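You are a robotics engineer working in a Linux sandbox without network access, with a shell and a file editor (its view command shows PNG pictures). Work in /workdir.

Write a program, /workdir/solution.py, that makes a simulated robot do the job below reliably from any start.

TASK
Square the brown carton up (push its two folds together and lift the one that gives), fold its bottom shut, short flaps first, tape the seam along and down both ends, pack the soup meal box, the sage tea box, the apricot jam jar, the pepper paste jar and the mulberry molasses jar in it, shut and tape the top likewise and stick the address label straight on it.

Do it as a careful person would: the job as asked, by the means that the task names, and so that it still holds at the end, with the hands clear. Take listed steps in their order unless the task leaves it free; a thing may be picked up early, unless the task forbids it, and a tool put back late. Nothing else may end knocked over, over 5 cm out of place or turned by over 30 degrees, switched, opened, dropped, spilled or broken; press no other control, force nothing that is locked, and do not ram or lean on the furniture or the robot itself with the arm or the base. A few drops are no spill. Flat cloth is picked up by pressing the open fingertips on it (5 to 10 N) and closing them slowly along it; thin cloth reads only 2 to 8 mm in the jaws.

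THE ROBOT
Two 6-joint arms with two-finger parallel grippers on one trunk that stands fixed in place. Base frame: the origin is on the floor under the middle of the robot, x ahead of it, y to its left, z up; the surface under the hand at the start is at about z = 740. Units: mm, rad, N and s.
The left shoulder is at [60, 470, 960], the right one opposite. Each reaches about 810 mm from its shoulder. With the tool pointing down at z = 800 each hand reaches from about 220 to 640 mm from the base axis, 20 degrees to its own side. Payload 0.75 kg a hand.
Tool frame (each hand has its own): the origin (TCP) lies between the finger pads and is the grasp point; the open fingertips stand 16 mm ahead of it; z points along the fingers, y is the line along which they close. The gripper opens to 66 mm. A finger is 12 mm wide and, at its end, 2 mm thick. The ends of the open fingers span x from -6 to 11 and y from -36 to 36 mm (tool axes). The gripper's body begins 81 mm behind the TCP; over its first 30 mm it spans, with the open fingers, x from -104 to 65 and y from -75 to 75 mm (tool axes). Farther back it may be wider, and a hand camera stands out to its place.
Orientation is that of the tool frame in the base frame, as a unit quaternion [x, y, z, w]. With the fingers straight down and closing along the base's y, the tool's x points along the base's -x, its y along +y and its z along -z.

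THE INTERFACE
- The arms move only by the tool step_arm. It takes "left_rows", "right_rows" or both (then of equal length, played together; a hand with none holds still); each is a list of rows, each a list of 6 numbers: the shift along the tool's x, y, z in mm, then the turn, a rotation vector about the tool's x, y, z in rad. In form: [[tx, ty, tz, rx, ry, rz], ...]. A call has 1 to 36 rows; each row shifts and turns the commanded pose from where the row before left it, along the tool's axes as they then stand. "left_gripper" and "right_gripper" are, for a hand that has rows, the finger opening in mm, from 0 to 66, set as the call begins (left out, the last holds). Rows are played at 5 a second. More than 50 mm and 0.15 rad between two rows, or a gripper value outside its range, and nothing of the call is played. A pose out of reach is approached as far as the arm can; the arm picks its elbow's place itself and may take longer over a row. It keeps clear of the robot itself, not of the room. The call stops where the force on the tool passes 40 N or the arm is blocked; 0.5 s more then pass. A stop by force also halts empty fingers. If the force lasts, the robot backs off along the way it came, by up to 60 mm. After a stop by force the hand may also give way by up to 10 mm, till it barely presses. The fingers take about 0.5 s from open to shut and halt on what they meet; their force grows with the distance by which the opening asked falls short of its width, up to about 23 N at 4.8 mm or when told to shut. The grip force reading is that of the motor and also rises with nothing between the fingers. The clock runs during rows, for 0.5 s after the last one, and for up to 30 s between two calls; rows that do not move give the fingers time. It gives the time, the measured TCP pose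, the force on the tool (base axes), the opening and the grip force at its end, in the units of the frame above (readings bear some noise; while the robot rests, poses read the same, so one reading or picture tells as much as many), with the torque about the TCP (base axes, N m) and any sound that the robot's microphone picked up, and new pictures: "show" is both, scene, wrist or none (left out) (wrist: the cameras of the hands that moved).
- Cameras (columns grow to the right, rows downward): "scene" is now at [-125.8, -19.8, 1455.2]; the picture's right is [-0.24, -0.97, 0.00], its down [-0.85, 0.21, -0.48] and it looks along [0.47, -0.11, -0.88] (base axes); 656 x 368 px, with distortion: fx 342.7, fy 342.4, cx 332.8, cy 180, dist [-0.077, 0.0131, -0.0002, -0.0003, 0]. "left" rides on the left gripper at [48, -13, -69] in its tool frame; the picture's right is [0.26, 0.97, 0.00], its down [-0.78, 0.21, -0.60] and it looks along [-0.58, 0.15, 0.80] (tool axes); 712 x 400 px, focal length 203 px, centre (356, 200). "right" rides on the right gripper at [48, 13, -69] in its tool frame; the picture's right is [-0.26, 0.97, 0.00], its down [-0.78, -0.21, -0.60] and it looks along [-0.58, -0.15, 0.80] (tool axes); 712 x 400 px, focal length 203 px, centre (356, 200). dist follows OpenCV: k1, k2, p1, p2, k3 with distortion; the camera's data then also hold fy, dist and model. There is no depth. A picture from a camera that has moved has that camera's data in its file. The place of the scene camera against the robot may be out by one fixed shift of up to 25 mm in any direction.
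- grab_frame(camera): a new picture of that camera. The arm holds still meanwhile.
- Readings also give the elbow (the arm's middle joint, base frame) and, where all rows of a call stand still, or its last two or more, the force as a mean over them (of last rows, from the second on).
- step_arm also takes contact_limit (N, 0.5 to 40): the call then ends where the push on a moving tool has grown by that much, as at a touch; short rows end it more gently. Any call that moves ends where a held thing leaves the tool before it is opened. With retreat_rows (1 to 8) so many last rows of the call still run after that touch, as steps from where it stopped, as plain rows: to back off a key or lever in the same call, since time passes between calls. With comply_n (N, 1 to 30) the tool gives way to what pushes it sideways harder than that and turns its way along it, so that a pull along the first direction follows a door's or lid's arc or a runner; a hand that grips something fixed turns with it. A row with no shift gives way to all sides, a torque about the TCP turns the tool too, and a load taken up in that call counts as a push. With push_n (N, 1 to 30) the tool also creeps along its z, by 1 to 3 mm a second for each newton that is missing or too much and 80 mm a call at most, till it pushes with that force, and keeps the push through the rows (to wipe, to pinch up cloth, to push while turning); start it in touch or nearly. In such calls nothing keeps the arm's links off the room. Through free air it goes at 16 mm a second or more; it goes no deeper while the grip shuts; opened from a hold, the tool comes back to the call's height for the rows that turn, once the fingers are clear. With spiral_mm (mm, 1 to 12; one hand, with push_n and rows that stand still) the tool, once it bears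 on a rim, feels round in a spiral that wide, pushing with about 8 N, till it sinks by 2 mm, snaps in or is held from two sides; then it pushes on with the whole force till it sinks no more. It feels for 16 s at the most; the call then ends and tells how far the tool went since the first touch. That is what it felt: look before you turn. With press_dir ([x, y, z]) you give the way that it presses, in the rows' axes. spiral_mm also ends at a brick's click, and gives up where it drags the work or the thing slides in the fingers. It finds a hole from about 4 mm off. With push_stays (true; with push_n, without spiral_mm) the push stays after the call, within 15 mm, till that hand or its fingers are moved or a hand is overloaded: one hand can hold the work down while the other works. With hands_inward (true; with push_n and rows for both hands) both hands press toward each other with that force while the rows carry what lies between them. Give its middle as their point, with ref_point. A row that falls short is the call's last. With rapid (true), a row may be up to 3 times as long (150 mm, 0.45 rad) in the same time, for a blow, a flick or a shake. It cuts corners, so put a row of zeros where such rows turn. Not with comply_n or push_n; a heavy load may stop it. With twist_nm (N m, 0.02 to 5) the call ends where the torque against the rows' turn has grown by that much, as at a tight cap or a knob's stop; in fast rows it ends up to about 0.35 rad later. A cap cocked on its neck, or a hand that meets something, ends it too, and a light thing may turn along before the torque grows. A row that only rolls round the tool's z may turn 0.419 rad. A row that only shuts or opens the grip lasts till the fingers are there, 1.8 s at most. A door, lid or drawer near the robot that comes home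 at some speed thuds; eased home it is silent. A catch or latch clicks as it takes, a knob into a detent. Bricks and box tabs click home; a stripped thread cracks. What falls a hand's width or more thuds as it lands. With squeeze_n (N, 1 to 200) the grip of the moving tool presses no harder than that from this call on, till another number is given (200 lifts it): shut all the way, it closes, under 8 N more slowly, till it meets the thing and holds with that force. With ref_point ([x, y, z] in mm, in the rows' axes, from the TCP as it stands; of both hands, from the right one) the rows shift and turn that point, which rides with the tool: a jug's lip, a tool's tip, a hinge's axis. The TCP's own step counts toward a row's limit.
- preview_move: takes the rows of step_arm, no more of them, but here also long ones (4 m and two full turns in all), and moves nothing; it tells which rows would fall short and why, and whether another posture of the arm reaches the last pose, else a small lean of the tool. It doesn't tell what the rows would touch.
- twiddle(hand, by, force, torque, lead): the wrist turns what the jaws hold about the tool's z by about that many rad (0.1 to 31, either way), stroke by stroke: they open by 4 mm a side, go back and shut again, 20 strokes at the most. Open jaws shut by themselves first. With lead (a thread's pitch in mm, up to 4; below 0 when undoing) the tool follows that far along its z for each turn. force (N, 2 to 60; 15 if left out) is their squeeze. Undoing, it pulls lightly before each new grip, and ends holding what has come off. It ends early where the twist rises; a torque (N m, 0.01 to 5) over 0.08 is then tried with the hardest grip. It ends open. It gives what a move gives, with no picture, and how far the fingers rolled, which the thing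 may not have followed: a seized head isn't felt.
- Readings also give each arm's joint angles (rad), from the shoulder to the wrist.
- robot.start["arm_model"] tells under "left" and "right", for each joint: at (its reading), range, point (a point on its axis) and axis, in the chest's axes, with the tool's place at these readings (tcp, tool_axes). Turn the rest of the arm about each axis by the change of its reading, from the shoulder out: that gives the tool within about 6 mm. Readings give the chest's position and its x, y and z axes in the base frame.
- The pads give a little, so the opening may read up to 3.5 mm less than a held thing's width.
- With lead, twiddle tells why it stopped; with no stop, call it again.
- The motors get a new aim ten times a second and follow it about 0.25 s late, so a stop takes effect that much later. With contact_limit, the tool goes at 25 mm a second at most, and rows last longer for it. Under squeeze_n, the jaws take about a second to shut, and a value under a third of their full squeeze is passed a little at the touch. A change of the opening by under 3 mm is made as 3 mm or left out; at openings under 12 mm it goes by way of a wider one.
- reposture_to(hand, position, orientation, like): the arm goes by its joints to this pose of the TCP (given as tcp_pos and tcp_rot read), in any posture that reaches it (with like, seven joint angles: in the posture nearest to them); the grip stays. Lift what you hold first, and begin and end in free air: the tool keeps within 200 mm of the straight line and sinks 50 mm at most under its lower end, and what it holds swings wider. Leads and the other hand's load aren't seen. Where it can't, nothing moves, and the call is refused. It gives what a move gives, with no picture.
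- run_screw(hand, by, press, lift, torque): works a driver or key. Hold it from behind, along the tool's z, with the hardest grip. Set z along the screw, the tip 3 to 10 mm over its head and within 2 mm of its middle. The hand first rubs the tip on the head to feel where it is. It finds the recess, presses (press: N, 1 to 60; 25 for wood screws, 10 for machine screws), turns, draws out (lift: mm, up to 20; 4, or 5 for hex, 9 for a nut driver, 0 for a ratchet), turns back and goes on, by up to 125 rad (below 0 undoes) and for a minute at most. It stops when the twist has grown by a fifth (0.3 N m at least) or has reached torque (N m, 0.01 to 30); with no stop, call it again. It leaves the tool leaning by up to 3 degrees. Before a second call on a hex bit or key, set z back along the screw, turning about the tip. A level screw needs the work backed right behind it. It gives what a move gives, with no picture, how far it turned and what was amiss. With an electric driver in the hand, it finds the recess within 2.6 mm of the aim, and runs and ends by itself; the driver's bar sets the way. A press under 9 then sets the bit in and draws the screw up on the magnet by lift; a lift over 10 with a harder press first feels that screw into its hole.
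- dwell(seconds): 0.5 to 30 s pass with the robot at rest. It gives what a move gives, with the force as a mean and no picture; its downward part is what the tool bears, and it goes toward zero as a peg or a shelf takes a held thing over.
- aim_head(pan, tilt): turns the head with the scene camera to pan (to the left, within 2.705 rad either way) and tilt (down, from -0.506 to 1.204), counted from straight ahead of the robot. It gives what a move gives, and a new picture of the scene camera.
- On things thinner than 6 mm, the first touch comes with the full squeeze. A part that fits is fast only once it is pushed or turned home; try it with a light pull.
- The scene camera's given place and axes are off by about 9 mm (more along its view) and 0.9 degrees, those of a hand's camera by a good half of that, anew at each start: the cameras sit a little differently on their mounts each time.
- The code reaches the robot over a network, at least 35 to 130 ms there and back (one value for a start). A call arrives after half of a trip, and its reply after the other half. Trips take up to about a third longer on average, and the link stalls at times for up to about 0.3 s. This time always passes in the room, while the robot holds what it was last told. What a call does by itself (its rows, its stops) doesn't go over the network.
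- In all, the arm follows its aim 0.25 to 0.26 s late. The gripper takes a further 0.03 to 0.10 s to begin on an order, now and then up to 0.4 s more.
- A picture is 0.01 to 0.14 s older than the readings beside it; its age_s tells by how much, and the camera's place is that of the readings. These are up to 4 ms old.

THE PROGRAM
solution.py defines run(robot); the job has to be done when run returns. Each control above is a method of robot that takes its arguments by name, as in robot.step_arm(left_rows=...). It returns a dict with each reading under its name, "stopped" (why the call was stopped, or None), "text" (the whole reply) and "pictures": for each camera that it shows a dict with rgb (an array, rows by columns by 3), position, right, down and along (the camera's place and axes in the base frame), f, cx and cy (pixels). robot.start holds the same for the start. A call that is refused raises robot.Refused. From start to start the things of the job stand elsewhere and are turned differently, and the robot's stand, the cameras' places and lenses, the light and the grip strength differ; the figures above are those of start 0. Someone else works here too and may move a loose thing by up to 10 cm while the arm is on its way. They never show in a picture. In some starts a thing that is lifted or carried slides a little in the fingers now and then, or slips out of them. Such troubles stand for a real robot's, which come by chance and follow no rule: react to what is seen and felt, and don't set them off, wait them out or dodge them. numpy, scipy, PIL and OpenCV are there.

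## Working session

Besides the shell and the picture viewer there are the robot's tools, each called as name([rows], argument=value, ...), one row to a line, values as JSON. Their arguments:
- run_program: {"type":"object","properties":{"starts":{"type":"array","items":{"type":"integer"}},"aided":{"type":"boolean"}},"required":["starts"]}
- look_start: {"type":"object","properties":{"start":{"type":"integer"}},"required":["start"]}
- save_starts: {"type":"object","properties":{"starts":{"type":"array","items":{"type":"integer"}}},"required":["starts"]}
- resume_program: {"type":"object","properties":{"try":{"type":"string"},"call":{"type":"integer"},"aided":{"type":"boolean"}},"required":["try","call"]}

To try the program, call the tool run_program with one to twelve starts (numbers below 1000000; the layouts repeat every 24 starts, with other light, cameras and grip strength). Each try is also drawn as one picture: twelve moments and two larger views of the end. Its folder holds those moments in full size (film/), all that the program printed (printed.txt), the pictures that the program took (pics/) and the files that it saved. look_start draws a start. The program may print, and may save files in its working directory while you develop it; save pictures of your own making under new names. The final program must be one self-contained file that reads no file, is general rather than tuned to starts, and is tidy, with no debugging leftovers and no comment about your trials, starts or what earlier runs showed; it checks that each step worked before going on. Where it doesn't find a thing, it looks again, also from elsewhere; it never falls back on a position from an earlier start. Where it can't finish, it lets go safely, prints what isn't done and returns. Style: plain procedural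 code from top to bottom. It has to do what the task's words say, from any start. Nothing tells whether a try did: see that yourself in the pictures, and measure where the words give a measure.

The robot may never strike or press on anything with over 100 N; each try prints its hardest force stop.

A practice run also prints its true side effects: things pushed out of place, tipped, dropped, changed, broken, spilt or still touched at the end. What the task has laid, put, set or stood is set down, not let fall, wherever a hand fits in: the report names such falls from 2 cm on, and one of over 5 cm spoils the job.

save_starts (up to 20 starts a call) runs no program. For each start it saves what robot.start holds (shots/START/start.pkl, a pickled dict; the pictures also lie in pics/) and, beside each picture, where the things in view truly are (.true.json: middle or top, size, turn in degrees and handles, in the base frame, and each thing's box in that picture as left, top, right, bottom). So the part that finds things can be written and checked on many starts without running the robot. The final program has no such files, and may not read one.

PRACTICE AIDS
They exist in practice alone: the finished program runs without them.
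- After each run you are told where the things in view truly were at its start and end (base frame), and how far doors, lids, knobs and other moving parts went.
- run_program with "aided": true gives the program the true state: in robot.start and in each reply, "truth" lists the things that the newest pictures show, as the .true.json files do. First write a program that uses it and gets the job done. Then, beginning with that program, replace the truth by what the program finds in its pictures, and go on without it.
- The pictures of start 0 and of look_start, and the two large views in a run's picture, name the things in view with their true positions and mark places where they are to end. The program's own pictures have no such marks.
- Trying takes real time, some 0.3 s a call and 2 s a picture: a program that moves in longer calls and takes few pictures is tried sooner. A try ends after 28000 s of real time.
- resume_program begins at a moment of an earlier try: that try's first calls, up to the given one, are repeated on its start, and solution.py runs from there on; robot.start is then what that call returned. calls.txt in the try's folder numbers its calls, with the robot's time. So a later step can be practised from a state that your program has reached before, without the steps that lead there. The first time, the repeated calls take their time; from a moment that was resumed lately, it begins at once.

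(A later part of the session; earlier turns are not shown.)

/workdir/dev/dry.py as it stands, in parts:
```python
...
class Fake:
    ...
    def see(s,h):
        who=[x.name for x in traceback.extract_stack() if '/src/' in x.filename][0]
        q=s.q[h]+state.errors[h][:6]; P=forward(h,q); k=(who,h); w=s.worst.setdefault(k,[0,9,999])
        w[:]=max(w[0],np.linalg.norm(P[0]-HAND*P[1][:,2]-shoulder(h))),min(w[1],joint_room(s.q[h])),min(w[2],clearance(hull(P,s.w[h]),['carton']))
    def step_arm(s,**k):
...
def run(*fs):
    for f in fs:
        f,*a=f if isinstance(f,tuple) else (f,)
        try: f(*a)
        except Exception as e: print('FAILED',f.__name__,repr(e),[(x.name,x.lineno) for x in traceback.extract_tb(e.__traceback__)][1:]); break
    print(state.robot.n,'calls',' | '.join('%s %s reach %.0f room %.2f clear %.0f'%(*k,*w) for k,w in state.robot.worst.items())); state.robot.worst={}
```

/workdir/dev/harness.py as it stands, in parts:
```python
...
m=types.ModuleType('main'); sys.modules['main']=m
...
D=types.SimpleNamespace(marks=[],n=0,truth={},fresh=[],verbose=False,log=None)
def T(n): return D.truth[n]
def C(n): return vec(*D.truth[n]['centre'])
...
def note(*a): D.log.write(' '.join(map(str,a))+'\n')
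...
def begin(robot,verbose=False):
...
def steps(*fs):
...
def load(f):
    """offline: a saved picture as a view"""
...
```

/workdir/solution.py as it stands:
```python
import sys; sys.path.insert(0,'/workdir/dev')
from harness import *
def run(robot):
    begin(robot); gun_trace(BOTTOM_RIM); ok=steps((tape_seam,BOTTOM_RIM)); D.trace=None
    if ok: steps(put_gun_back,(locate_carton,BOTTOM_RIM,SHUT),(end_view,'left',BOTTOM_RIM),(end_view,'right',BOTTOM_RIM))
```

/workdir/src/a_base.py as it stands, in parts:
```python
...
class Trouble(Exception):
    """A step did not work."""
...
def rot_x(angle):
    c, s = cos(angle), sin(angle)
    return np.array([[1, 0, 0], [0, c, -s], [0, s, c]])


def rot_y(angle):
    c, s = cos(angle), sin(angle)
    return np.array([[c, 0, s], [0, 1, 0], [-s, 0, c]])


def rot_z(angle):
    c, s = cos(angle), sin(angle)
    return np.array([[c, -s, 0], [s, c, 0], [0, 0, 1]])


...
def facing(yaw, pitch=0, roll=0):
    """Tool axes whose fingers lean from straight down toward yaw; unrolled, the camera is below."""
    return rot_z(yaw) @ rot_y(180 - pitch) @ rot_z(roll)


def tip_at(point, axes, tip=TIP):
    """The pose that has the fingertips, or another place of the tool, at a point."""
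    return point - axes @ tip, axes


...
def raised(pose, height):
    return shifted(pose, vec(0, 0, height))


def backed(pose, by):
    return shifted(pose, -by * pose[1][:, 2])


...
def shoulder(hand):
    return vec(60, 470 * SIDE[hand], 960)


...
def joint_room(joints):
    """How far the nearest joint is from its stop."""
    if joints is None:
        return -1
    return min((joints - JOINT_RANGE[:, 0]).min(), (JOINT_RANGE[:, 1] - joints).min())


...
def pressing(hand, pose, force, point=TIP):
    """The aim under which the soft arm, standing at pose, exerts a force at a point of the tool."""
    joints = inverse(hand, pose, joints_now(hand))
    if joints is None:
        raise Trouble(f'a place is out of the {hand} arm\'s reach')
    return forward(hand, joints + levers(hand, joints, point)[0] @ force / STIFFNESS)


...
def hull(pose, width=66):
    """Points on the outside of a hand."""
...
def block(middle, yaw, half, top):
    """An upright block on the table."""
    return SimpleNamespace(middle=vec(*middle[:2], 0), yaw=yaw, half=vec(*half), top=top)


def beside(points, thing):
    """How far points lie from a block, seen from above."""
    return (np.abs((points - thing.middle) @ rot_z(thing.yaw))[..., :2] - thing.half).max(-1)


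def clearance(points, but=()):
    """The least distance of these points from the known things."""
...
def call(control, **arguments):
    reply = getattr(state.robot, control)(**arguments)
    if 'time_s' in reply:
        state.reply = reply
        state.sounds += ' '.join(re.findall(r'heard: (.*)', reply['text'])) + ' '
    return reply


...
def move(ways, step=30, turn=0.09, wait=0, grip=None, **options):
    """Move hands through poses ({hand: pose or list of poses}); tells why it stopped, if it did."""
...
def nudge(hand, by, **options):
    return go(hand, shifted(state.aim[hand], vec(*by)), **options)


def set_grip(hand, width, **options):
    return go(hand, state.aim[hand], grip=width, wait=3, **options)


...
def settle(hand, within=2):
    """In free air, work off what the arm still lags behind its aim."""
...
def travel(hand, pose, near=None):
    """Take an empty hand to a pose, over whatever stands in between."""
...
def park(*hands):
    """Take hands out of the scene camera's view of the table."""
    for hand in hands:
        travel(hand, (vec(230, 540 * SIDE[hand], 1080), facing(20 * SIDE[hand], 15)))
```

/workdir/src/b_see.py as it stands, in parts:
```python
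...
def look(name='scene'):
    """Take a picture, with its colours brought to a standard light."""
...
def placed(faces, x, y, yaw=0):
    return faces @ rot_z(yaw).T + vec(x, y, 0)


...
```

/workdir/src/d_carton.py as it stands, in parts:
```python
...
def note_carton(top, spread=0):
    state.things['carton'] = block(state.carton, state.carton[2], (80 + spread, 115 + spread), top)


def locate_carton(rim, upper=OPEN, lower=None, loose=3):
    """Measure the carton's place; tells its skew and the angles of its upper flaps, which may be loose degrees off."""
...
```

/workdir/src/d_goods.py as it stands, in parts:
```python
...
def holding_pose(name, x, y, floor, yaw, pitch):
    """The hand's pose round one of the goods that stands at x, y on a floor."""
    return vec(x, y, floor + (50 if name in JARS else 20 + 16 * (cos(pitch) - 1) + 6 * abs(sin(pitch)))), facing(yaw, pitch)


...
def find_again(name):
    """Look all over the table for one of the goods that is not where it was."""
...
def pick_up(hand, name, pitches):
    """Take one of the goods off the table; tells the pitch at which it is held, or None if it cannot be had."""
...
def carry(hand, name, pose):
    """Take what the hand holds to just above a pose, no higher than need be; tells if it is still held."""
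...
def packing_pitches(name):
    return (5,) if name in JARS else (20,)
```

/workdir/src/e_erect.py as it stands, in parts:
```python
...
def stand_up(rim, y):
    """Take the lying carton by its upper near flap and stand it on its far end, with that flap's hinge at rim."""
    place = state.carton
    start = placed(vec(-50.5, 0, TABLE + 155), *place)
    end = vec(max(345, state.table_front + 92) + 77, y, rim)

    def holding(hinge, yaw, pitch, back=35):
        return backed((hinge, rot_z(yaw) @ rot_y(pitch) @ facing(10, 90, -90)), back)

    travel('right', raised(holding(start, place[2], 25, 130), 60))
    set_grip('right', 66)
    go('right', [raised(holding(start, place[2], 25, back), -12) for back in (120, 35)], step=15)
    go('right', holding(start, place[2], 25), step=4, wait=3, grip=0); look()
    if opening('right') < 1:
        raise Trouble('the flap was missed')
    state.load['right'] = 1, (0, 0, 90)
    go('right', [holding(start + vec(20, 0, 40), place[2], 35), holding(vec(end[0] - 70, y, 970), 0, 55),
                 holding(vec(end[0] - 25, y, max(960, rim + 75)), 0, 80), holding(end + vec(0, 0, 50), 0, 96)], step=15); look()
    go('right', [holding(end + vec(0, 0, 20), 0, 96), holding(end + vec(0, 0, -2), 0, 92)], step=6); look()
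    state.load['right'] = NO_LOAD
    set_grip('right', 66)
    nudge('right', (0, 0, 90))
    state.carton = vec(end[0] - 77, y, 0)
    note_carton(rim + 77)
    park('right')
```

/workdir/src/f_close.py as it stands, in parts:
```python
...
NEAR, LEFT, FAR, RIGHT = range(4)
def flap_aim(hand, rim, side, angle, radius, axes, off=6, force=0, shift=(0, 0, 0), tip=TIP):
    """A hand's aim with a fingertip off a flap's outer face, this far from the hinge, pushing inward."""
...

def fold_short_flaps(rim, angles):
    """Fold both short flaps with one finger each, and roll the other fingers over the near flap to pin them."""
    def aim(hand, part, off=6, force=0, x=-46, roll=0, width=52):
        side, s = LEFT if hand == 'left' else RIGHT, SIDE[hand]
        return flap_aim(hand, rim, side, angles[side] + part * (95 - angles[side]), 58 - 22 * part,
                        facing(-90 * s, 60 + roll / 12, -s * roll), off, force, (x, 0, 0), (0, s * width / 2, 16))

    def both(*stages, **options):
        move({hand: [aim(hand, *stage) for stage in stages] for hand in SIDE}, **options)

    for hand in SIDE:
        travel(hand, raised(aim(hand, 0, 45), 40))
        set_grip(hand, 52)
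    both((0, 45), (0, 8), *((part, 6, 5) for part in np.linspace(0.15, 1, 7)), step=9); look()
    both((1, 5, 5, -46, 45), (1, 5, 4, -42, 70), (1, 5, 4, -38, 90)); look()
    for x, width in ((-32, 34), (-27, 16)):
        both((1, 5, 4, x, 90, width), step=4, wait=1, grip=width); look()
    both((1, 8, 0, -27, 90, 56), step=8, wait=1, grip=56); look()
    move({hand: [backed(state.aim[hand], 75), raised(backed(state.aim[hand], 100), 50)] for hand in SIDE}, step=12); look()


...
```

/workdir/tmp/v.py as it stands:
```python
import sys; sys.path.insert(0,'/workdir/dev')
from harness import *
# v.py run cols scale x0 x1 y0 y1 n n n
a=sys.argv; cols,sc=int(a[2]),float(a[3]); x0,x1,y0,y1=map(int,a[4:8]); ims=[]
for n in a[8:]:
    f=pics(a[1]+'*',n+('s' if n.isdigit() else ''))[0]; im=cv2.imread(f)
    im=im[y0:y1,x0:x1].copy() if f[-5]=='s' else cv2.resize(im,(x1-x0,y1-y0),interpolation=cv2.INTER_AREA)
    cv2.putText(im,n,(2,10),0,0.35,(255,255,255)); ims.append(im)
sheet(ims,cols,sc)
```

```bash
cd /workdir; cat runs/073_start0/solution.py | head -50; echo ------; cat runs/074_start0/solution.py | head -50
```

```text
import sys; sys.path.insert(0,'/workdir/dev')
from job import *
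def run(robot):
    begin(robot)
    c,Z=topframe()
    def S(a,r): return {h:flaparc(c,Z,(0,SIDE[h]),a,r,ori(-90*SIDE[h],25)) for h in SIDE}
    up=lambda P,d:{h:(P[h][0]+V(0,0,d),P[h][1]) for h in P}
    P=up(S(25,60),70)
    repose('right',P['right']); one('left',jpath('left',P['left']))
    bothway([P],left_gripper=0,right_gripper=0,hold=2)
    bothway([S(25,58)],step=15,show='scene')
    bothway([S(a,52) for a in range(10,-51,-15)],step=10,show='scene')
    bothway([S(a,52) for a in range(-65,-96,-15)],step=10,show='scene')
    bothway([S(a,54) for a in (-70,-45,-20)]+[up(S(0,60),70)],step=15,show='scene')
    def L(a,r): return {h:flaparc(c,Z,(-SIDE[h],0),a,r,ori(-90*SIDE[h],35),SIDE[h]*15) for h in SIDE}
    bothway([up(L(22,60),60)])
    bothway([L(22,58)],step=15,show='scene')
    bothway([L(a,52) for a in range(10,-51,-15)],step=10,show='scene')
    bothway([L(a,52) for a in (-65,-80,-90)],step=10,show='scene')
    bothway([L(a,54) for a in (-70,-45,-20)]+[up(L(0,60),70)],step=15,show='scene')
    move(left=(V(300,150,1080),ori(-40,20)),right=(V(330,-450,1080),ori(40,20)),show='scene')
------
import sys; sys.path.insert(0,'/workdir/dev')
from job import *
def run(robot):
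    begin(robot)
    c,Z=topframe()
    up=lambda P,d:{h:(P[h][0]+V(0,0,d),P[h][1]) for h in P}
    def L(a,r,F=0):
        out={}
        for h,pitch,u in (('left',30,25),('right',15,42)):
            s=SIDE[h]; t=np.radians(a)
            P=flaparc(c,Z,(-s,0),a,r,ori(-90*s,pitch),u)
            out[h]=pressed(h,P,Z@V(-s*np.cos(t),0,np.sin(t))*F)
        return out
    bothway([up(L(25,62),50)])
    bothway([L(25,62)],step=15,show='scene')
    bothway([L(5,60),L(-5,60,6),L(-20,60,6)],step=8,show='scene')
    bothway([L(a,58,6) for a in (-35,-50)],step=10,show='scene')
    bothway([L(a,58,6) for a in (-65,-80,-90)],step=10,show='scene')
    bothway([L(a,60) for a in (-70,-45,-20)]+[up(L(0,60),50)],step=15,show='scene')
    move(left=(V(300,150,1080),ori(-40,20)),right=(V(330,-450,1080),ori(40,20)),show='scene')
```

```bash
cd /workdir; cat dev/lay.py; ls -t tmp/*.py | head -30 | tr '\n' ' '; grep -l "from lay" tmp/*.py dev/*.py
```

```text
import sys; sys.path.insert(0,'/workdir/dev')
from kin import *
import json,glob,cv2
ims=[]
for s in range(12):
    T={}
    for f in glob.glob(f'/workdir/shots/{s}/pics/*.true.json'):
        d=json.load(open(f)); d=d if isinstance(d,list) else d.get('things',d)
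        for t in d: T[t['name']]=t
    im=np.full((260,480,3),255,np.uint8); k=0.4
    P=lambda p:(int((450-p[1])*k),int((800-p[0])*k))
    def box(c,a,b,yaw,col):
        R=rz(np.radians(yaw)); pts=[P(V(*c)+R@V(i*a/2,j*b/2,0)) for i,j in((1,1),(1,-1),(-1,-1),(-1,1))]
        cv2.polylines(im,[np.array(pts)],True,col,1)
    for x in range(200,800,100): cv2.line(im,P((x,450)),P((x,-750)),(230,230,230))
    for y in range(-700,450,100): cv2.line(im,P((150,y)),P((800,y)),(230,230,230) if y else (150,150,150))
    for n,t in T.items():
        if n=='brown carton':
            R=rz(np.radians(t['yaw'])); box(V(*t['centre'])+R@V(75,0,0),370,254,t['yaw'],(0,90,160)); box(t['centre'],220,101,t['yaw'],(0,90,160))
        elif 'jar' in n and 'goal' not in n: cv2.circle(im,P(t['centre']),int(26*k),(0,0,255))
        elif 'carton' not in n and 'size' in t: box(t['centre'],t['size'][0],t['size'][1],t['yaw'],(0,150,0) if 'box' in n else (0,0,0))
    cv2.putText(im,str(s),(4,16),0,0.6,(0,0,0)); cv2.rectangle(im,(0,0),(479,259),(0,0,0))
    ims.append(im)
    if s==0: print({n:{k:v for k,v in t.items() if k!='box'} for n,t in T.items() if 'flap' not in n or 'left bottom' in n})
cv2.imwrite('/workdir/tmp/lay.png',np.vstack([np.hstack(ims[i:i+3]) for i in range(0,12,3)]))
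tmp/d1.py tmp/v.py tmp/g2.py tmp/g1.py tmp/t.py tmp/t2.py tmp/cal2.py tmp/jm.py tmp/ba.py tmp/sfm.py tmp/cal1.py tmp/stiff.py tmp/a.py 
```

```bash
cd /workdir; cat >> src/e_erect.py <<'EOF'


def turn_over():
    """Press both hands on the ends of the carton, whose taped bottom is up, and roll it away onto its side."""
    locate_carton(BOTTOM_RIM, SHUT)
    place = state.carton
    start = placed(vec(-48, 0, 0), *place)

    def aim(hand, tilt, height, off=0, force=0, pitch=84):
        s, part = SIDE[hand], sin(tilt)
        frame = rot_z((1 - part) * place[2])
        middle = start + part * (vec(400, -190, 0) - start) + vec(0, 0, TABLE + 148 * cos(tilt) + 126 * sin(tilt) + height)
        axes = frame @ rot_x(s * (90 - pitch)) @ rot_y(35 + tilt) @ facing(-90 * s, 90)
        return pressing(hand, tip_at(middle + s * (113.5 + off) * frame[:, 1], axes), -s * force * frame[:, 1])

    def both(*stages, **options):
        move({hand: [aim(hand, *stage) for stage in stages] for hand in SIDE}, **options)

    for hand in SIDE:
        travel(hand, aim(hand, 0, 130, 57, 0, 60))
        set_grip(hand, 36)
    both((0, 0, 32), step=20)
    both((0, 0), (0, 0, 0, 12), step=5); look()
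    both(*((tilt, 25, 0, 12) for tilt in range(0, 41, 10)), step=10, turn=0.07); look()
    both(*((tilt, 25, 0, 12) for tilt in range(50, 91, 10)), step=10, turn=0.07); look()
    both((90, -6, 0, 12), (90, -6), (90, -6, 37), step=6); look()
    both((90, 134, 77, 0, 60))
    state.carton = vec(378, -190, 0)
    note_carton(TABLE + 160, 50)
    park('left', 'right')
    locate_carton(LYING, OPEN, SHUT)
EOF
python3 - <<'EOF'
import re
p='/workdir/src/e_erect.py'; s=open(p).read()
s=s.replace("    nudge('right', (0, 0, 90))\n    state.carton = vec(end[0] - 77, y, 0)","    go('right', backed(state.aim['right'], 90))\n    state.carton = vec(end[0] - 77, y, 0)")
open(p,'w').write(s)
p='/workdir/src/f_close.py'; s=open(p).read()
s=s.replace('''def fold_short_flaps(rim, angles):''','''def spread_flaps():
    """Bend the top flaps outward, pair by pair, to make room for the hand."""
    _, angles = locate_carton(TOP_RIM, loose=10)
    for sides, last, force in (({'left': LEFT, 'right': RIGHT}, -100, 3), ({'left': NEAR, 'right': FAR}, -92, 6)):
        def aim(hand, angle, push=0, height=0):
            return raised(flap_aim(hand, TOP_RIM, sides[hand], angle, 56, facing(-90 * SIDE[hand], 28), -4, -push), height)

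        def both(*stages, **options):
            move({hand: [aim(hand, *stage) for stage in stages] for hand in SIDE}, **options)

        first = max(angles[side] for side in sides.values()) + 20
        for hand in SIDE:
            travel(hand, aim(hand, first, 0, 70))
            set_grip(hand, 0)
        both((first,), step=15); look()
        both((first - 15,), *((angle, force) for angle in np.linspace(first - 30, last, 8)), step=9); look()
        call('dwell', seconds=30)
        both((-70,), (-45,), (-20,), (0, 0, 70), step=15)
    park('left', 'right')
    locate_carton(TOP_RIM, vec(-50, -50, -50, -50), loose=10)


def fold_short_flaps(rim, angles):''')
open(p,'w').write(s)
EOF
cat > tmp/d1.py <<'EOF'
import sys; sys.path.insert(0,'/workdir/dev')
from dry import *
for tf in (174,274):
    start('/workdir/runs/101_start0/st/0352.pkl'); state.table_front=tf
    run(turn_over); state.robot.held={'right':3}; run((stand_up,TOP_RIM,-25)); del state.robot.held; run(spread_flaps)
EOF
python3 tmp/d1.py
```

```text
12 calls turn_over left reach 486 room 0.35 clear -11 | turn_over right reach 387 room 0.55 clear 27
21 calls stand_up right reach 583 room 0.41 clear 30
37 calls spread_flaps left reach 498 room 0.71 clear 6 | spread_flaps right reach 548 room 0.41 clear 17
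12 calls turn_over left reach 486 room 0.35 clear -11 | turn_over right reach 387 room 0.55 clear 27
21 calls stand_up right reach 597 room 0.31 clear 30
37 calls spread_flaps left reach 508 room 0.71 clear 20 | spread_flaps right reach 564 room 0.34 clear 17
```

```bash
cd /workdir; python3 - <<'EOF'
p='/workdir/dev/dry.py'; s=open(p).read()
s=s.replace("w=s.worst.setdefault(k,[0,9,999])","w=s.worst.setdefault(k,[0,9,999,''])")
s=s.replace("        w[:]=max(w[0],np.linalg.norm(P[0]-HAND*P[1][:,2]-shoulder(h))),min(w[1],joint_room(s.q[h])),min(w[2],clearance(hull(P,s.w[h]),['carton']))",
"""        w[:2]=max(w[0],np.linalg.norm(P[0]-HAND*P[1][:,2]-shoulder(h))),min(w[1],joint_room(s.q[h]))
        H=hull(P,s.w[h])
        for n,t in [*state.things.items(),('table',block((500,0),0,(900,900),TABLE))]:
            d=np.maximum(beside(H,t),H[:,2]-t.top)
            if n not in ('carton',*getattr(D,'but',())) and d.min()<w[2]: w[2:]=d.min(),'%s@%s'%(n[:5],H[d.argmin()].round().astype(int))""")
s=s.replace("clear %.0f'%","clear %.0f %s'%")
open(p,'w').write(s)
EOF
python3 tmp/d1.py; python3 - <<'EOF'
import pickle,sys
sys.path.insert(0,'/workdir/dev')
from harness import *
s=pickle.load(open('/workdir/runs/101_start0/st/0352.pkl','rb'))['state']; print({k:v.round() for k,v in s['places'].items()}, s['table_front'])
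EOF
```

```text
12 calls turn_over left reach 486 room 0.35 clear -11 label@[479  33 805] | turn_over right reach 387 room 0.55 clear 27 tape @[ 413 -514  825]
21 calls stand_up right reach 583 room 0.41 clear 30 stand@[ 198 -227  865]
37 calls spread_flaps left reach 498 room 0.71 clear 6 stand@[206 -15 839] | spread_flaps right reach 548 room 0.41 clear 17 label@[476 -31 833]
12 calls turn_over left reach 486 room 0.35 clear -11 label@[479  33 805] | turn_over right reach 387 room 0.55 clear 27 tape @[ 413 -514  825]
21 calls stand_up right reach 597 room 0.31 clear 30 stand@[ 198 -227  865]
37 calls spread_flaps left reach 508 room 0.71 clear 20 stand@[220  -1 855] | spread_flaps right reach 564 room 0.34 clear 17 label@[497 -30 833]
{'flat carton': array([ 325., -211.,   -1.]), 'tape gun': array([ 332., -636.,   10.]), 'label': array([526., -12.,   4.]), 'apricot jam jar': array([400., 345.,  60.]), 'pepper paste jar': array([340., 254.,  60.]), 'mulberry molasses jar': array([280., 345.,  60.]), 'sage tea box': array([540., 345.,  90.]), 'soup meal box': array([440., 215.,  60.])} 224
```

```bash
cd /workdir; sed -i 's/rot_y(35 + tilt) @ facing(-90 \* s, 90)/rot_y(OFFSET + tilt) @ facing(-90 * s, 90)/' src/e_erect.py; cat > tmp/d1.py <<'EOF'
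import sys; sys.path.insert(0,'/workdir/dev')
from dry import *
for off in (35,10,-10,-30,-45,-55):
    start('/workdir/runs/101_start0/st/0352.pkl'); m.OFFSET=off; print(off,end=' ')
    run(turn_over)
EOF
python3 tmp/d1.py
```

```text
35 12 calls turn_over left reach 486 room 0.35 clear -11 label@[479  33 805] | turn_over right reach 387 room 0.55 clear 27 tape @[ 413 -514  825]
10 12 calls turn_over left reach 486 room 0.35 clear 28 label@[502  30 844] | turn_over right reach 387 room 0.31 clear 37 tape @[ 436 -502  835]
-10 FAILED turn_over Trouble("a place is out of the right arm's reach") [('turn_over', 128), ('both', 123), ('_logged', 111), ('move', 281), ('orders_for', 271)]
4 calls turn_over left reach 430 room 1.04 clear 176 stand@[ 298  103 1011] | turn_over right reach 309 room 0.64 clear 168 stand@[ 290 -466 1003]
-30 FAILED turn_over Trouble("a place is out of the left arm's reach") [('turn_over', 128), ('both', 123), ('_logged', 111), ('move', 281), ('orders_for', 271)]
4 calls turn_over left reach 430 room 0.95 clear 173 stand@[ 324  104 1008] | turn_over right reach 309 room 0.41 clear 165 stand@[ 316 -468 1000]
-45 FAILED turn_over Trouble("a place is out of the left arm's reach") [('turn_over', 128), ('both', 123), ('_logged', 111), ('move', 281), ('orders_for', 271)]
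4 calls turn_over left reach 430 room 0.69 clear 169 stand@[ 298   -1 1004] | turn_over right reach 309 room 0.15 clear 160 stand@[ 292 -363  995]
-55 FAILED turn_over Trouble("a place is out of the right arm's reach") [('turn_over', 126), ('travel', 371)]
2 calls turn_over left reach 430 room 0.52 clear 166 stand@[ 303    1 1001]
```

```bash
cd /workdir; sed -i 's/rot_y(OFFSET + tilt)/rot_y(15 + tilt)/' src/e_erect.py; cat > tmp/d1.py <<'EOF'
import sys; sys.path.insert(0,'/workdir/dev')
from dry import *
for c in ((357,-182,0),(375,-200,6),(345,-175,-6),(345,-200,6)):
    start('/workdir/runs/101_start0/st/0352.pkl'); state.carton=vec(*c)
    run(turn_over)
EOF
python3 tmp/d1.py
cat > solution.py <<'EOF'
import sys; sys.path.insert(0,'/workdir/dev')
from harness import *
def run(robot):
    begin(robot); steps(turn_over,(stand_up,TOP_RIM,-25),spread_flaps)
EOF
```

```text
12 calls turn_over left reach 486 room 0.35 clear 20 label@[499  31 836] | turn_over right reach 387 room 0.39 clear 34 tape @[ 431 -508  832]
12 calls turn_over left reach 486 room 0.35 clear 20 label@[499  31 836] | turn_over right reach 387 room 0.51 clear 34 tape @[ 431 -508  832]
12 calls turn_over left reach 486 room 0.35 clear 20 label@[499  31 836] | turn_over right reach 387 room 0.26 clear 17 stand@[ 217 -425  841]
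12 calls turn_over left reach 486 room 0.35 clear 18 stand@[218  50 847] | turn_over right reach 387 room 0.44 clear 34 tape @[ 431 -508  832]
```

resume_program(try="101_start0", call=342, aided=true)

```text
start 0: the program ran to its end; ended at 781 s after 54 calls; force stops 0; side effects: none; picture: runs/102_start0/film.png
truly, at the start (base frame, mm): brown carton middle [395.0, -225.0, 742.0], turned -90.0 degrees; soup meal box middle [424.0, 32.0, 754.0], turned -46.0 degrees; brown carton inside top [350.0, -225.0, 818.0], turned -90.0 degrees; sage tea box middle [385.0, 181.0, 753.0], turned 118.0 degrees; apricot jam jar middle [268.0, 204.0, 770.0], turned 156.0 degrees; pepper paste jar middle [531.0, 94.0, 770.0], turned 77.0 degrees; mulberry molasses jar middle [290.0, 120.0, 770.0], turned -90.0 degrees; address label middle [520.0, -15.0, 815.0], turned -90.0 degrees; brown carton left bottom flap middle [310.0, -190.0, 748.0], turned to 0.0 degrees (shut 90.0, open 0.0); brown carton left wall middle [395.0, -190.0, 748.0], turned to 2.0 degrees (shut 90.0, open 0.0); brown carton front bottom flap middle [306.0, -225.0, 742.0], turned to 0.0 degrees (shut 90.0, open 0.0); brown carton left top flap middle [480.0, -190.0, 748.0], turned to 0.0 degrees (shut 90.0, open 0.0); brown carton front top flap middle [484.0, -225.0, 742.0], turned to 0.0 degrees (shut 90.0, open 0.0); label feeder middle [546.0, -15.0, 777.0], turned -90.0 degrees; brown carton back bottom flap middle [306.0, -375.0, 751.0], turned to 0.0 degrees (shut 90.0, open 0.0); brown carton back wall middle [395.0, -375.0, 751.0], turned to 178.0 degrees (shut 90.0, open 0.0)
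truly, at the end (base frame, mm): brown carton middle [417.0, -26.0, 792.0], turned -90.0 degrees; soup meal box middle [440.0, 211.0, 754.0], turned 60.0 degrees; brown carton inside top [341.0, -26.0, 748.0], turned -90.0 degrees; sage tea box middle [537.0, 342.0, 753.0], turned 90.0 degrees; apricot jam jar middle [396.0, 345.0, 770.0], turned 126.0 degrees; pepper paste jar middle [335.0, 252.0, 770.0], turned 122.0 degrees; mulberry molasses jar middle [277.0, 343.0, 770.0], turned -30.0 degrees; address label middle [520.0, -15.0, 815.0], turned -90.0 degrees; red tape gun middle [414.0, -604.0, 769.0], turned 10.0 degrees; brown carton right top flap middle [341.0, -172.0, 857.0], turned to -62.5 degrees (shut 90.0, open 0.0)
truly, parts that move: brown carton left bottom flap turns from 90 (shut) to 0 (open) degrees: 0 at the start, 0 to 90 on the way, 89.7 at the end; brown carton left wall turns from 90 (shut) to 0 (open) degrees: 2 at the start, 2 to 89.7 on the way, 89.6 at the end; brown carton front bottom flap turns from 90 (shut) to 0 (open) degrees: 0 at the start, 0 to 90.3 on the way, 90 at the end; brown carton left top flap turns from 90 (shut) to 0 (open) degrees: 0 at the start, -106.3 to 0 on the way, -63.1 at the end; brown carton front top flap turns from 90 (shut) to 0 (open) degrees: 0 at the start, -109.9 to 0.5 on the way, -65.7 at the end; brown carton back bottom flap turns from 90 (shut) to 0 (open) degrees: 0 at the start, 0 to 90.3 on the way, 90 at the end; brown carton back wall turns from 90 (shut) to 0 (open) degrees: 178 at the start, 90.3 to 178 on the way, 90.4 at the end; brown carton right bottom flap turns from 90 (shut) to 0 (open) degrees: 87.5 at the start, 87.5 to 90 on the way, 89.7 at the end
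turn_over 359 | stand_up 371 | spread_flaps 395
```

```bash
cd /workdir; W=170 ./lg 102; ls runs/102_start0/im | grep png | tr '\n' ' '
```

```text
#342 look C[283, -179, 866] y-91 t90 bB90 fB90 rB90
 carton [364. -182. -1.] skew 0 [90. 90. 90. 90.] cerr [5.5 -1.8 0.4]
#347 both l[318 -20 888] F[-3 4 3] w36 r[314 -342 891] F[-3 0 2] w36 lag [0 0 -2] [0 1 2]
#348 both l[319 -50 888] F[-4 19 -3] w36 r[316 -313 890] F[1 -18 -2] w36 lag [19 14 -8] [8 -11 0] => C[284, -182, 867] y-91 t90 bB90 fB90 lB90 rB90
#350 both l[372 -56 960] F[-6 19 1] w36 r[369 -320 961] F[-5 -13 1] w36 lag [24 16 -6] [7 -18 -1] => C[331, -189, 964] y-91 t131 bB90 fB90 rB90
#352 both l[403 -58 892] F[-6 19 2] w36 r[400 -324 891] F[-4 -13 2] w36 lag [27 20 -6] [8 -21 -2] => C[380, -192, 923] y-91 t179 bB90 rB90
#354 both l[399 -24 860] F[6 -5 -5] w36 r[399 -356 862] F[-4 2 2] w36 lag [-1 0 -2] [-1 0 0] => C[381, -191, 895] y-91 t180 bB90 rB89
#356 both l[398 12 1012] F[-1 1 -3] w36 r[398 -396 1008] F[1 0 -3] w36 lag [-2 -3 4] [-2 -2 0]
 carton [386. -190. -1.] skew -0 [-4. 2. 0. -3.] cerr ?
== turn_over: call 359
#362 stand_up r[303 -197 897] F[-2 -4 2] w66 lag [-1 -1 -1]
#363 stand_up r[305 -195 911] F[0 0 -4] w3 lag [1 0 2] => C[382, -193, 898] y-93 t177 bB90 fT-15 rB89
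#365 stand_up r[428 -33 925] F[-9 -9 -2] w2 lag [2 -2 -1] => C[422, -30, 844] y-90 t90 fB90 fT-5 lB89 rB89
#367 stand_up r[426 -31 877] F[9 9 0] w2 lag [3 0 4] => C[422, -28, 795] y-91 t90 fB90 fT-2 rB89
#370 stand_up r[425 -46 964] F[0 -1 -3] w66 lag [-2 1 2]
== stand_up: call 371 => C[421, -29, 792] y-91 t90
 carton [345. -27. -1.] skew 0 [0. -1. -6. -1.] cerr ?
#377 both l[344 67 906] F[1 -1 6] w0 r[343 -122 907] F[2 1 5] w0 lag [-1 -3 3] [-1 2 3] => C[421, -29, 792] y-91 t90 fT-2 lB89 lT-4 rB89 rT-4
#379 both l[344 146 845] F[2 -3 6] w0 r[342 -201 845] F[2 2 6] w0 lag [0 -3 3] [1 2 2] => C[421, -29, 792] y-91 t90 fT-2 lB89 lT-103 rB89 rT-103
#381 spread_flaps
#382 both l[345 91 977] F[0 1 -4] w0 r[344 -142 980] F[1 0 -3] w0 lag [-1 2 0] [0 1 2]
#387 both l[288 -20 910] F[0 -1 4] w0 r[398 -33 907] F[0 1 2] w0 lag [-3 -1 3] [-1 2 0] => C[421, -30, 792] y-91 t90 bB90 fB90 fT-2 lT-63 rT-62
#389 both l[219 -17 857] F[3 -4 7] w0 r[468 -31 850] F[-2 -1 8] w0 lag [9 -5 11] [-6 9 7] => C[418, -24, 792] y-90 t90 bB90 bT-97 fB90 fT-107
#391 spread_flaps
#392 both l[272 -18 983] F[-1 0 -5] w0 r[418 -36 981] F[-1 0 -3] w0 lag [0 1 2] [0 -1 0]
 carton [345. -26. 0.] skew 0 [-63. -65. -67. -63.] cerr [4. 0.3 0.4]
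== spread_flaps: call 395
342s.png 349s.png 351s.png 353s.png 355s.png 359s.png 364s.png 366s.png 368s.png 372s.png 378s.png 380s.png 388s.png 390s.png 395s.png 
```

```bash
cd /workdir; python3 tmp/v.py 102 2 1.5 0 400 60 330 390 395
```

```text
(no output)
```

View /workdir/tmp/m.png

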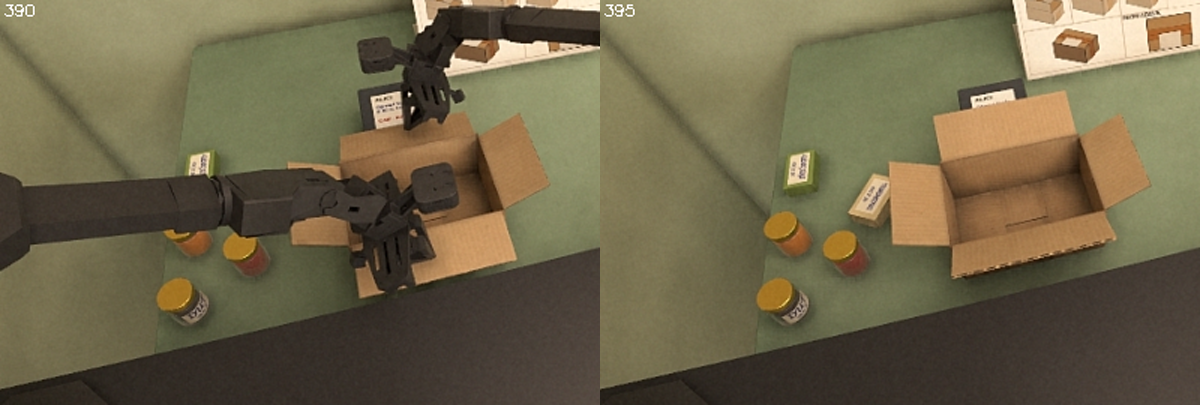

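```bash
cd /workdir; cat > src/h_pack.py <<'EOF'


# ---------------------------------------------------------------- packing

SPREAD = vec(-64, -64, -64, -64)
FLOOR = TABLE + 7
# Where each of the goods goes down into the carton, where it is set down, and the yaw of the hand.
STOWAGE = {'soup meal box': ((0, -45), (0, -64, FLOOR), -90), 'sage tea box': ((0, -45), (0, -64, FLOOR + 28), -90),
           'apricot jam jar': ((0, 55), (0, 80, FLOOR), 90), 'pepper paste jar': ((28, 20), (40, 23, FLOOR), 0),
           'mulberry molasses jar': ((-29, 20), (-30, 22, FLOOR), 180)}


def push_carton(hand, y):
    """Slide the open carton along the table with two fingertips on its end wall."""
    s, start = SIDE[hand], state.carton

    def aim(part, off=0, force=0):
        place = start + part * (vec(start[0], y, 0) - start)
        pose = tip_at(placed(vec(0, s * (113 + off), TABLE + 55), *place), facing(place[2] - 90 * s, 70))
        return pressing(hand, pose, vec(0, -s * force, 0))

    travel(hand, raised(aim(0, 95), 40))
    set_grip(hand, 66)
    go(hand, [aim(0, 60), aim(0, 10)], step=15)
    go(hand, [aim(part, 0, 2) for part in np.linspace(0, 1, 6)], step=8)
    go(hand, [aim(1, 60), raised(aim(1, 95), 40)], step=15)
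    state.carton = vec(start[0], y, 0)
    note_carton(TOP_RIM + 40, 70)
    park(hand)
    locate_carton(TOP_RIM, SPREAD, loose=10)


def pack(name):
    """Put one of the goods into the open carton."""
    entry, (x, y, floor), yaw = STOWAGE[name]
    for _ in range(4):
        pitch = pick_up('left', name, packing_pitches(name))
        if pitch is None:
            raise Trouble(f'the {name} is out of reach')

        def held(x, y, floor):
            return holding_pose(name, *placed(vec(x, y, floor), *state.carton), state.carton[2] + yaw, pitch)

        if carry('left', name, held(entry[0], entry[1] + 15, TOP_RIM)):
            break
        find_again(name)
    else:
        raise Trouble(f'the {name} keeps slipping from the fingers')
    go('left', held(*entry, TOP_RIM + 8), step=15)
    settle('left'); look()
    go('left', [held(*entry, floor + 12), held(x, y, floor + 10)], step=8); look()
    go('left', held(x, y, floor - 3), step=4, contact_limit=8); look()
    state.load['left'] = NO_LOAD
    set_grip('left', 62)
    go('left', [raised(state.aim['left'], 40), held(entry[0], entry[1] + 15, TOP_RIM + 50)], step=15)
    del state.things[name]
    park('left')
    locate_carton(TOP_RIM, SPREAD, loose=10)
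EOF
cat > tmp/d1.py <<'EOF'
import sys; sys.path.insert(0,'/workdir/dev')
from dry import *
for c in ((345,-26,0),(370,-35,3),(338,-15,-3)):
    start('/workdir/runs/102_start0/st/0395.pkl',find_good=lambda v,n,was,*a:was,is_holding=lambda *a:True); state.carton=vec(*c)
    for n in GOODS: D.but=[n]; run((pack,n))
    run((push_carton,'left',-180))
EOF
python3 tmp/d1.py
```

```text
12 calls pack left reach 571 room 0.20 clear 11 table@[466 244 751]
25 calls pack left reach 573 room 0.25 clear 12 table@[548 381 752]
38 calls pack left reach 560 room 0.41 clear 29 peppe@[367 302 829]
51 calls pack left reach 579 room 0.29 clear 35 table@[320 226 775]
65 calls pack left reach 568 room 0.36 clear 22 stand@[222 325 857]
71 calls push_carton left reach 452 room 0.16 clear 26 table@[314 255 766]
12 calls pack left reach 591 room 0.09 clear 11 table@[466 244 751]
25 calls pack left reach 593 room 0.13 clear 12 table@[548 381 752]
38 calls pack left reach 578 room 0.33 clear 29 peppe@[367 302 829]
51 calls pack left reach 598 room 0.18 clear 35 table@[320 226 775]
65 calls pack left reach 587 room 0.27 clear 22 stand@[222 325 857]
71 calls push_carton left reach 468 room 0.18 clear 16 label@[448  52 828]
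12 calls pack left reach 558 room 0.26 clear 11 table@[466 244 751]
25 calls pack left reach 561 room 0.31 clear 12 table@[548 381 752]
38 calls pack left reach 549 room 0.46 clear 29 peppe@[367 302 829]
51 calls pack left reach 568 room 0.34 clear 35 table@[320 226 775]
65 calls pack left reach 556 room 0.41 clear 22 stand@[222 325 857]
71 calls push_carton left reach 447 room 0.19 clear 26 table@[322 268 766]
```

```bash
cd /workdir; cat > solution.py <<'EOF'
import sys; sys.path.insert(0,'/workdir/dev')
from harness import *
def rel():
    c=vec(*T('brown carton inside')['top']); Z=rot_z(T('brown carton')['yaw']+90)
    note('      goods',c.round(),*['%s%s t%.0f'%(n[:3],((C(n)-c)@Z).round().astype(int),T(n).get('tilt',0)) for n in GOODS if abs(C(n)[1]-c[1])<110])
def pk(n): pack(n); rel()
def run(robot):
    begin(robot); steps(*[(pk,n) for n in GOODS],(push_carton,'left',-180))
EOF
```

```text
(no output)
```

resume_program(try="102_start0", call=395, aided=true)

```text
start 0: the program ran to its end; ended at 962 s after 108 calls; force stops 0; side effects: none; picture: runs/103_start0/film.png
truly, at the start (base frame, mm): brown carton middle [395.0, -225.0, 742.0], turned -90.0 degrees; soup meal box middle [424.0, 32.0, 754.0], turned -46.0 degrees; brown carton inside top [350.0, -225.0, 818.0], turned -90.0 degrees; sage tea box middle [385.0, 181.0, 753.0], turned 118.0 degrees; apricot jam jar middle [268.0, 204.0, 770.0], turned 156.0 degrees; pepper paste jar middle [531.0, 94.0, 770.0], turned 77.0 degrees; mulberry molasses jar middle [290.0, 120.0, 770.0], turned -90.0 degrees; address label middle [520.0, -15.0, 815.0], turned -90.0 degrees; brown carton left bottom flap middle [310.0, -190.0, 748.0], turned to 0.0 degrees (shut 90.0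, open 0.0); brown carton left wall middle [395.0, -190.0, 748.0], turned to 2.0 degrees (shut 90.0, open 0.0); brown carton front bottom flap middle [306.0, -225.0, 742.0], turned to 0.0 degrees (shut 90.0, open 0.0); brown carton left top flap middle [480.0, -190.0, 748.0], turned to 0.0 degrees (shut 90.0, open 0.0); brown carton front top flap middle [484.0, -225.0, 742.0], turned to 0.0 degrees (shut 90.0, open 0.0); label feeder middle [546.0, -15.0, 777.0], turned -90.0 degrees; brown carton back bottom flap middle [306.0, -375.0, 751.0], turned to 0.0 degrees (shut 90.0, open 0.0); brown carton back wall middle [395.0, -375.0, 751.0], turned to 178.0 degrees (shut 90.0, open 0.0)
truly, at the end (base frame, mm): brown carton middle [423.0, -181.0, 792.0], turned -90.0 degrees; soup meal box middle [353.0, -237.0, 761.0], turned 2.0 degrees; sage tea box middle [350.0, -244.0, 788.0], turned -1.0 degrees; apricot jam jar middle [355.0, -97.0, 778.0], turned -135.0 degrees; pepper paste jar middle [389.0, -162.0, 776.0], turned 167.0 degrees; mulberry molasses jar middle [318.0, -157.0, 776.0], turned 165.0 degrees; address label middle [520.0, -15.0, 815.0], turned -90.0 degrees; brown carton right top flap middle [345.0, -327.0, 857.0], turned to -62.4 degrees (shut 90.0, open 0.0); red tape gun middle [414.0, -604.0, 769.0], turned 10.0 degrees; brown carton right wall middle [345.0, -293.0, 792.0], turned to 89.6 degrees (shut 90.0, open 0.0); brown carton back top flap middle [236.0, -181.0, 861.0], turned to -61.3 degrees (shut 90.0, open 0.0)
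truly, parts that move: brown carton left bottom flap turns from 90 (shut) to 0 (open) degrees: 0 at the start, 0 to 90 on the way, 89.7 at the end; brown carton left wall turns from 90 (shut) to 0 (open) degrees: 2 at the start, 2 to 89.7 on the way, 89.6 at the end; brown carton front bottom flap turns from 90 (shut) to 0 (open) degrees: 0 at the start, 0 to 90.3 on the way, 90 at the end; brown carton left top flap turns from 90 (shut) to 0 (open) degrees: 0 at the start, -106.3 to 0 on the way, -59.6 at the end; brown carton front top flap turns from 90 (shut) to 0 (open) degrees: 0 at the start, -109.9 to 0 on the way, -65.5 at the end; brown carton back bottom flap turns from 90 (shut) to 0 (open) degrees: 0 at the start, 0 to 90.3 on the way, 90 at the end; brown carton back wall turns from 90 (shut) to 0 (open) degrees: 178 at the start, 90.4 to 178 on the way, 90.4 at the end; brown carton right wall turns from 90 (shut) to 0 (open) degrees: 89.6 at the start, 89.6 to 89.6 on the way, 89.6 at the end
pk 415 | pk 434 | pk 453 | pk 473 | pk 496 | push_carton 503
```

```bash
cd /workdir; W=150 ./lg 103 | grep -v "pick_up\|=> C.*zzz" | cut -c1-130 | sed 's/ [a-z][BT]-*[0-9]*//g'; python3 tmp/v.py 103 3 1.3 60 400 80 300 415 434 453 473 496 503
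```

```text
#398 look => C[417, -26, 792] y-90 t90
#405 carry l[345 -55 908] F[-6 10 -2] w52 lag [0 1 -2]
#406 pack l[346 -71 869] F[-6 11 0] w52 lag [1 0 -1] => C[418, -26, 792] y-90 t90
#408 pack l[350 -88 778] F[-6 12 2] w52 lag [4 2 0] => C[423, -38, 792] y-91 t90
#410 pack l[352 -94 778] F[6 -12 0] w52 STOP 4 touch [0 0 0] => C[425, -43, 792] y-92 t90
#413 pack l[351 -52 915] F[4 -7 -2] w62 lag [6 4 3]
 carton [354. -40. -2.] skew 1 [-63. -63. -68. -64.] cerr [5.4 0.1 0. ]
 goods [349. -40. 748.] sou[7 -56 13] t0
== pk: call 415
#418 look => C[426, -43, 792] y-92 t90
#424 carry l[351 -70 910] F[-6 11 -2] w48 lag [-2 0 1]
#425 pack l[353 -85 870] F[-6 12 -1] w48 lag [0 0 0] => C[426, -43, 792] y-92 t90
#427 pack l[351 -102 805] F[-7 12 1] w48 lag [-1 2 -1] => C[426, -43, 792] y-92 t90
#429 pack l[352 -104 795] F[6 -8 2] w48 STOP 4 touch [0 0 0] => C[426, -43, 792] y-92 t90
#432 pack l[355 -68 912] F[1 -4 -1] w62 lag [1 2 0]
 carton [355. -40. -2.] skew 1 [-63. -64. -69. -64.] cerr [6.2 -0. -0.1]
 goods [349. -40. 748.] sou[7 -56 13] t0 sag[4 -63 40] t0
== pk: call 434
#437 look => C[426, -43, 792] y-92 t90
#443 carry l[355 29 939] F[-7 12 -4] w51 lag [-3 -1 -2]
#444 pack l[356 15 899] F[-7 12 -3] w51 lag [-1 0 0] => C[426, -43, 792] y-92 t90
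#446 pack l[359 39 808] F[7 -10 -4] w51 lag [1 -1 1] => C[426, -43, 792] y-92 t90
#448 pack l[358 40 797] F[-1 0 0] w51 STOP 4 touch [0 0 0] => C[426, -43, 792] y-92 t90
#451 pack l[355 27 927] F[-4 7 -2] w62 lag [-3 -3 -14]
 carton [354. -40. -2.] skew 1 [-63. -63. -68. -64.] cerr [5.4 -0. -0.1]
 goods [349. -40. 748.] sou[7 -56 13] t0 sag[4 -63 40] t0 apr[5 78 30] t0
== pk: call 453
#456 look => C[426, -43, 792] y-92 t90
#462 carry l[385 -4 940] F[-8 13 -4] w51 lag [2 2 0]
#463 pack l[386 -21 904] F[-2 4 -1] w51 lag [2 0 5]
#466 pack l[395 -17 804] F[-9 13 -1] w51 lag [0 1 -3] => C[426, -43, 792] y-92 t90
#468 pack l[395 -18 797] F[-1 2 0] w51 STOP 4 touch [0 0 0] => C[426, -43, 792] y-92 t90
#471 pack l[382 -7 938] F[0 0 -4] w62 lag [-1 -1 -3]
 carton [355. -40. -2.] skew 1 [-64. -64. -69. -65.] cerr [6.5 0. 0.1]
 goods [349. -40. 748.] sou[7 -56 13] t0 sag[4 -63 40] t0 apr[5 78 30] t0 pep[43 20 28] t5
== pk: call 473
#476 look => C[426, -43, 792] y-92 t90
#482 carry l[311 127 941] F[-4 7 -3] w51
#483 carry l[330 -3 940] F[-6 12 -4] w51 lag [2 1 0]
#484 pack l[329 -18 900] F[-8 13 -3] w51 lag [2 1 1]
#489 pack l[325 -13 805] F[8 -13 -5] w51 lag [-1 4 -2] => C[426, -43, 792] y-92 t90
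#491 pack l[323 -10 798] F[-2 4 -3] w51 STOP 3 touch [0 0 0] => C[426, -43, 792] y-92 t90
#494 pack l[330 -2 933] F[0 0 -4] w62 lag [2 2 -8]
 carton [355. -40. -2.] skew 1 [-64. -64. -68. -64.] cerr ?
 goods [349. -40. 748.] sou[7 -56 13] t0 sag[4 -63 40] t0 apr[8 84 30] t0 pep[43 20 28] t5 mul[-29 24 28] t6
== pk: call 496
#499 push_carton l[358 100 798] F[-4 3 2] w66 lag [-2 2 -2]
#500 push_carton l[358 -49 800] F[-4 9 3] w66 lag [6 5 -2]
#501 push_carton l[354 43 840] F[4 -4 -5] w66 lag [0 0 -1]
 carton [353. -183. 0.] skew 0 [-64. -63. -68. -65.] cerr ?
== push_carton: call 503
```

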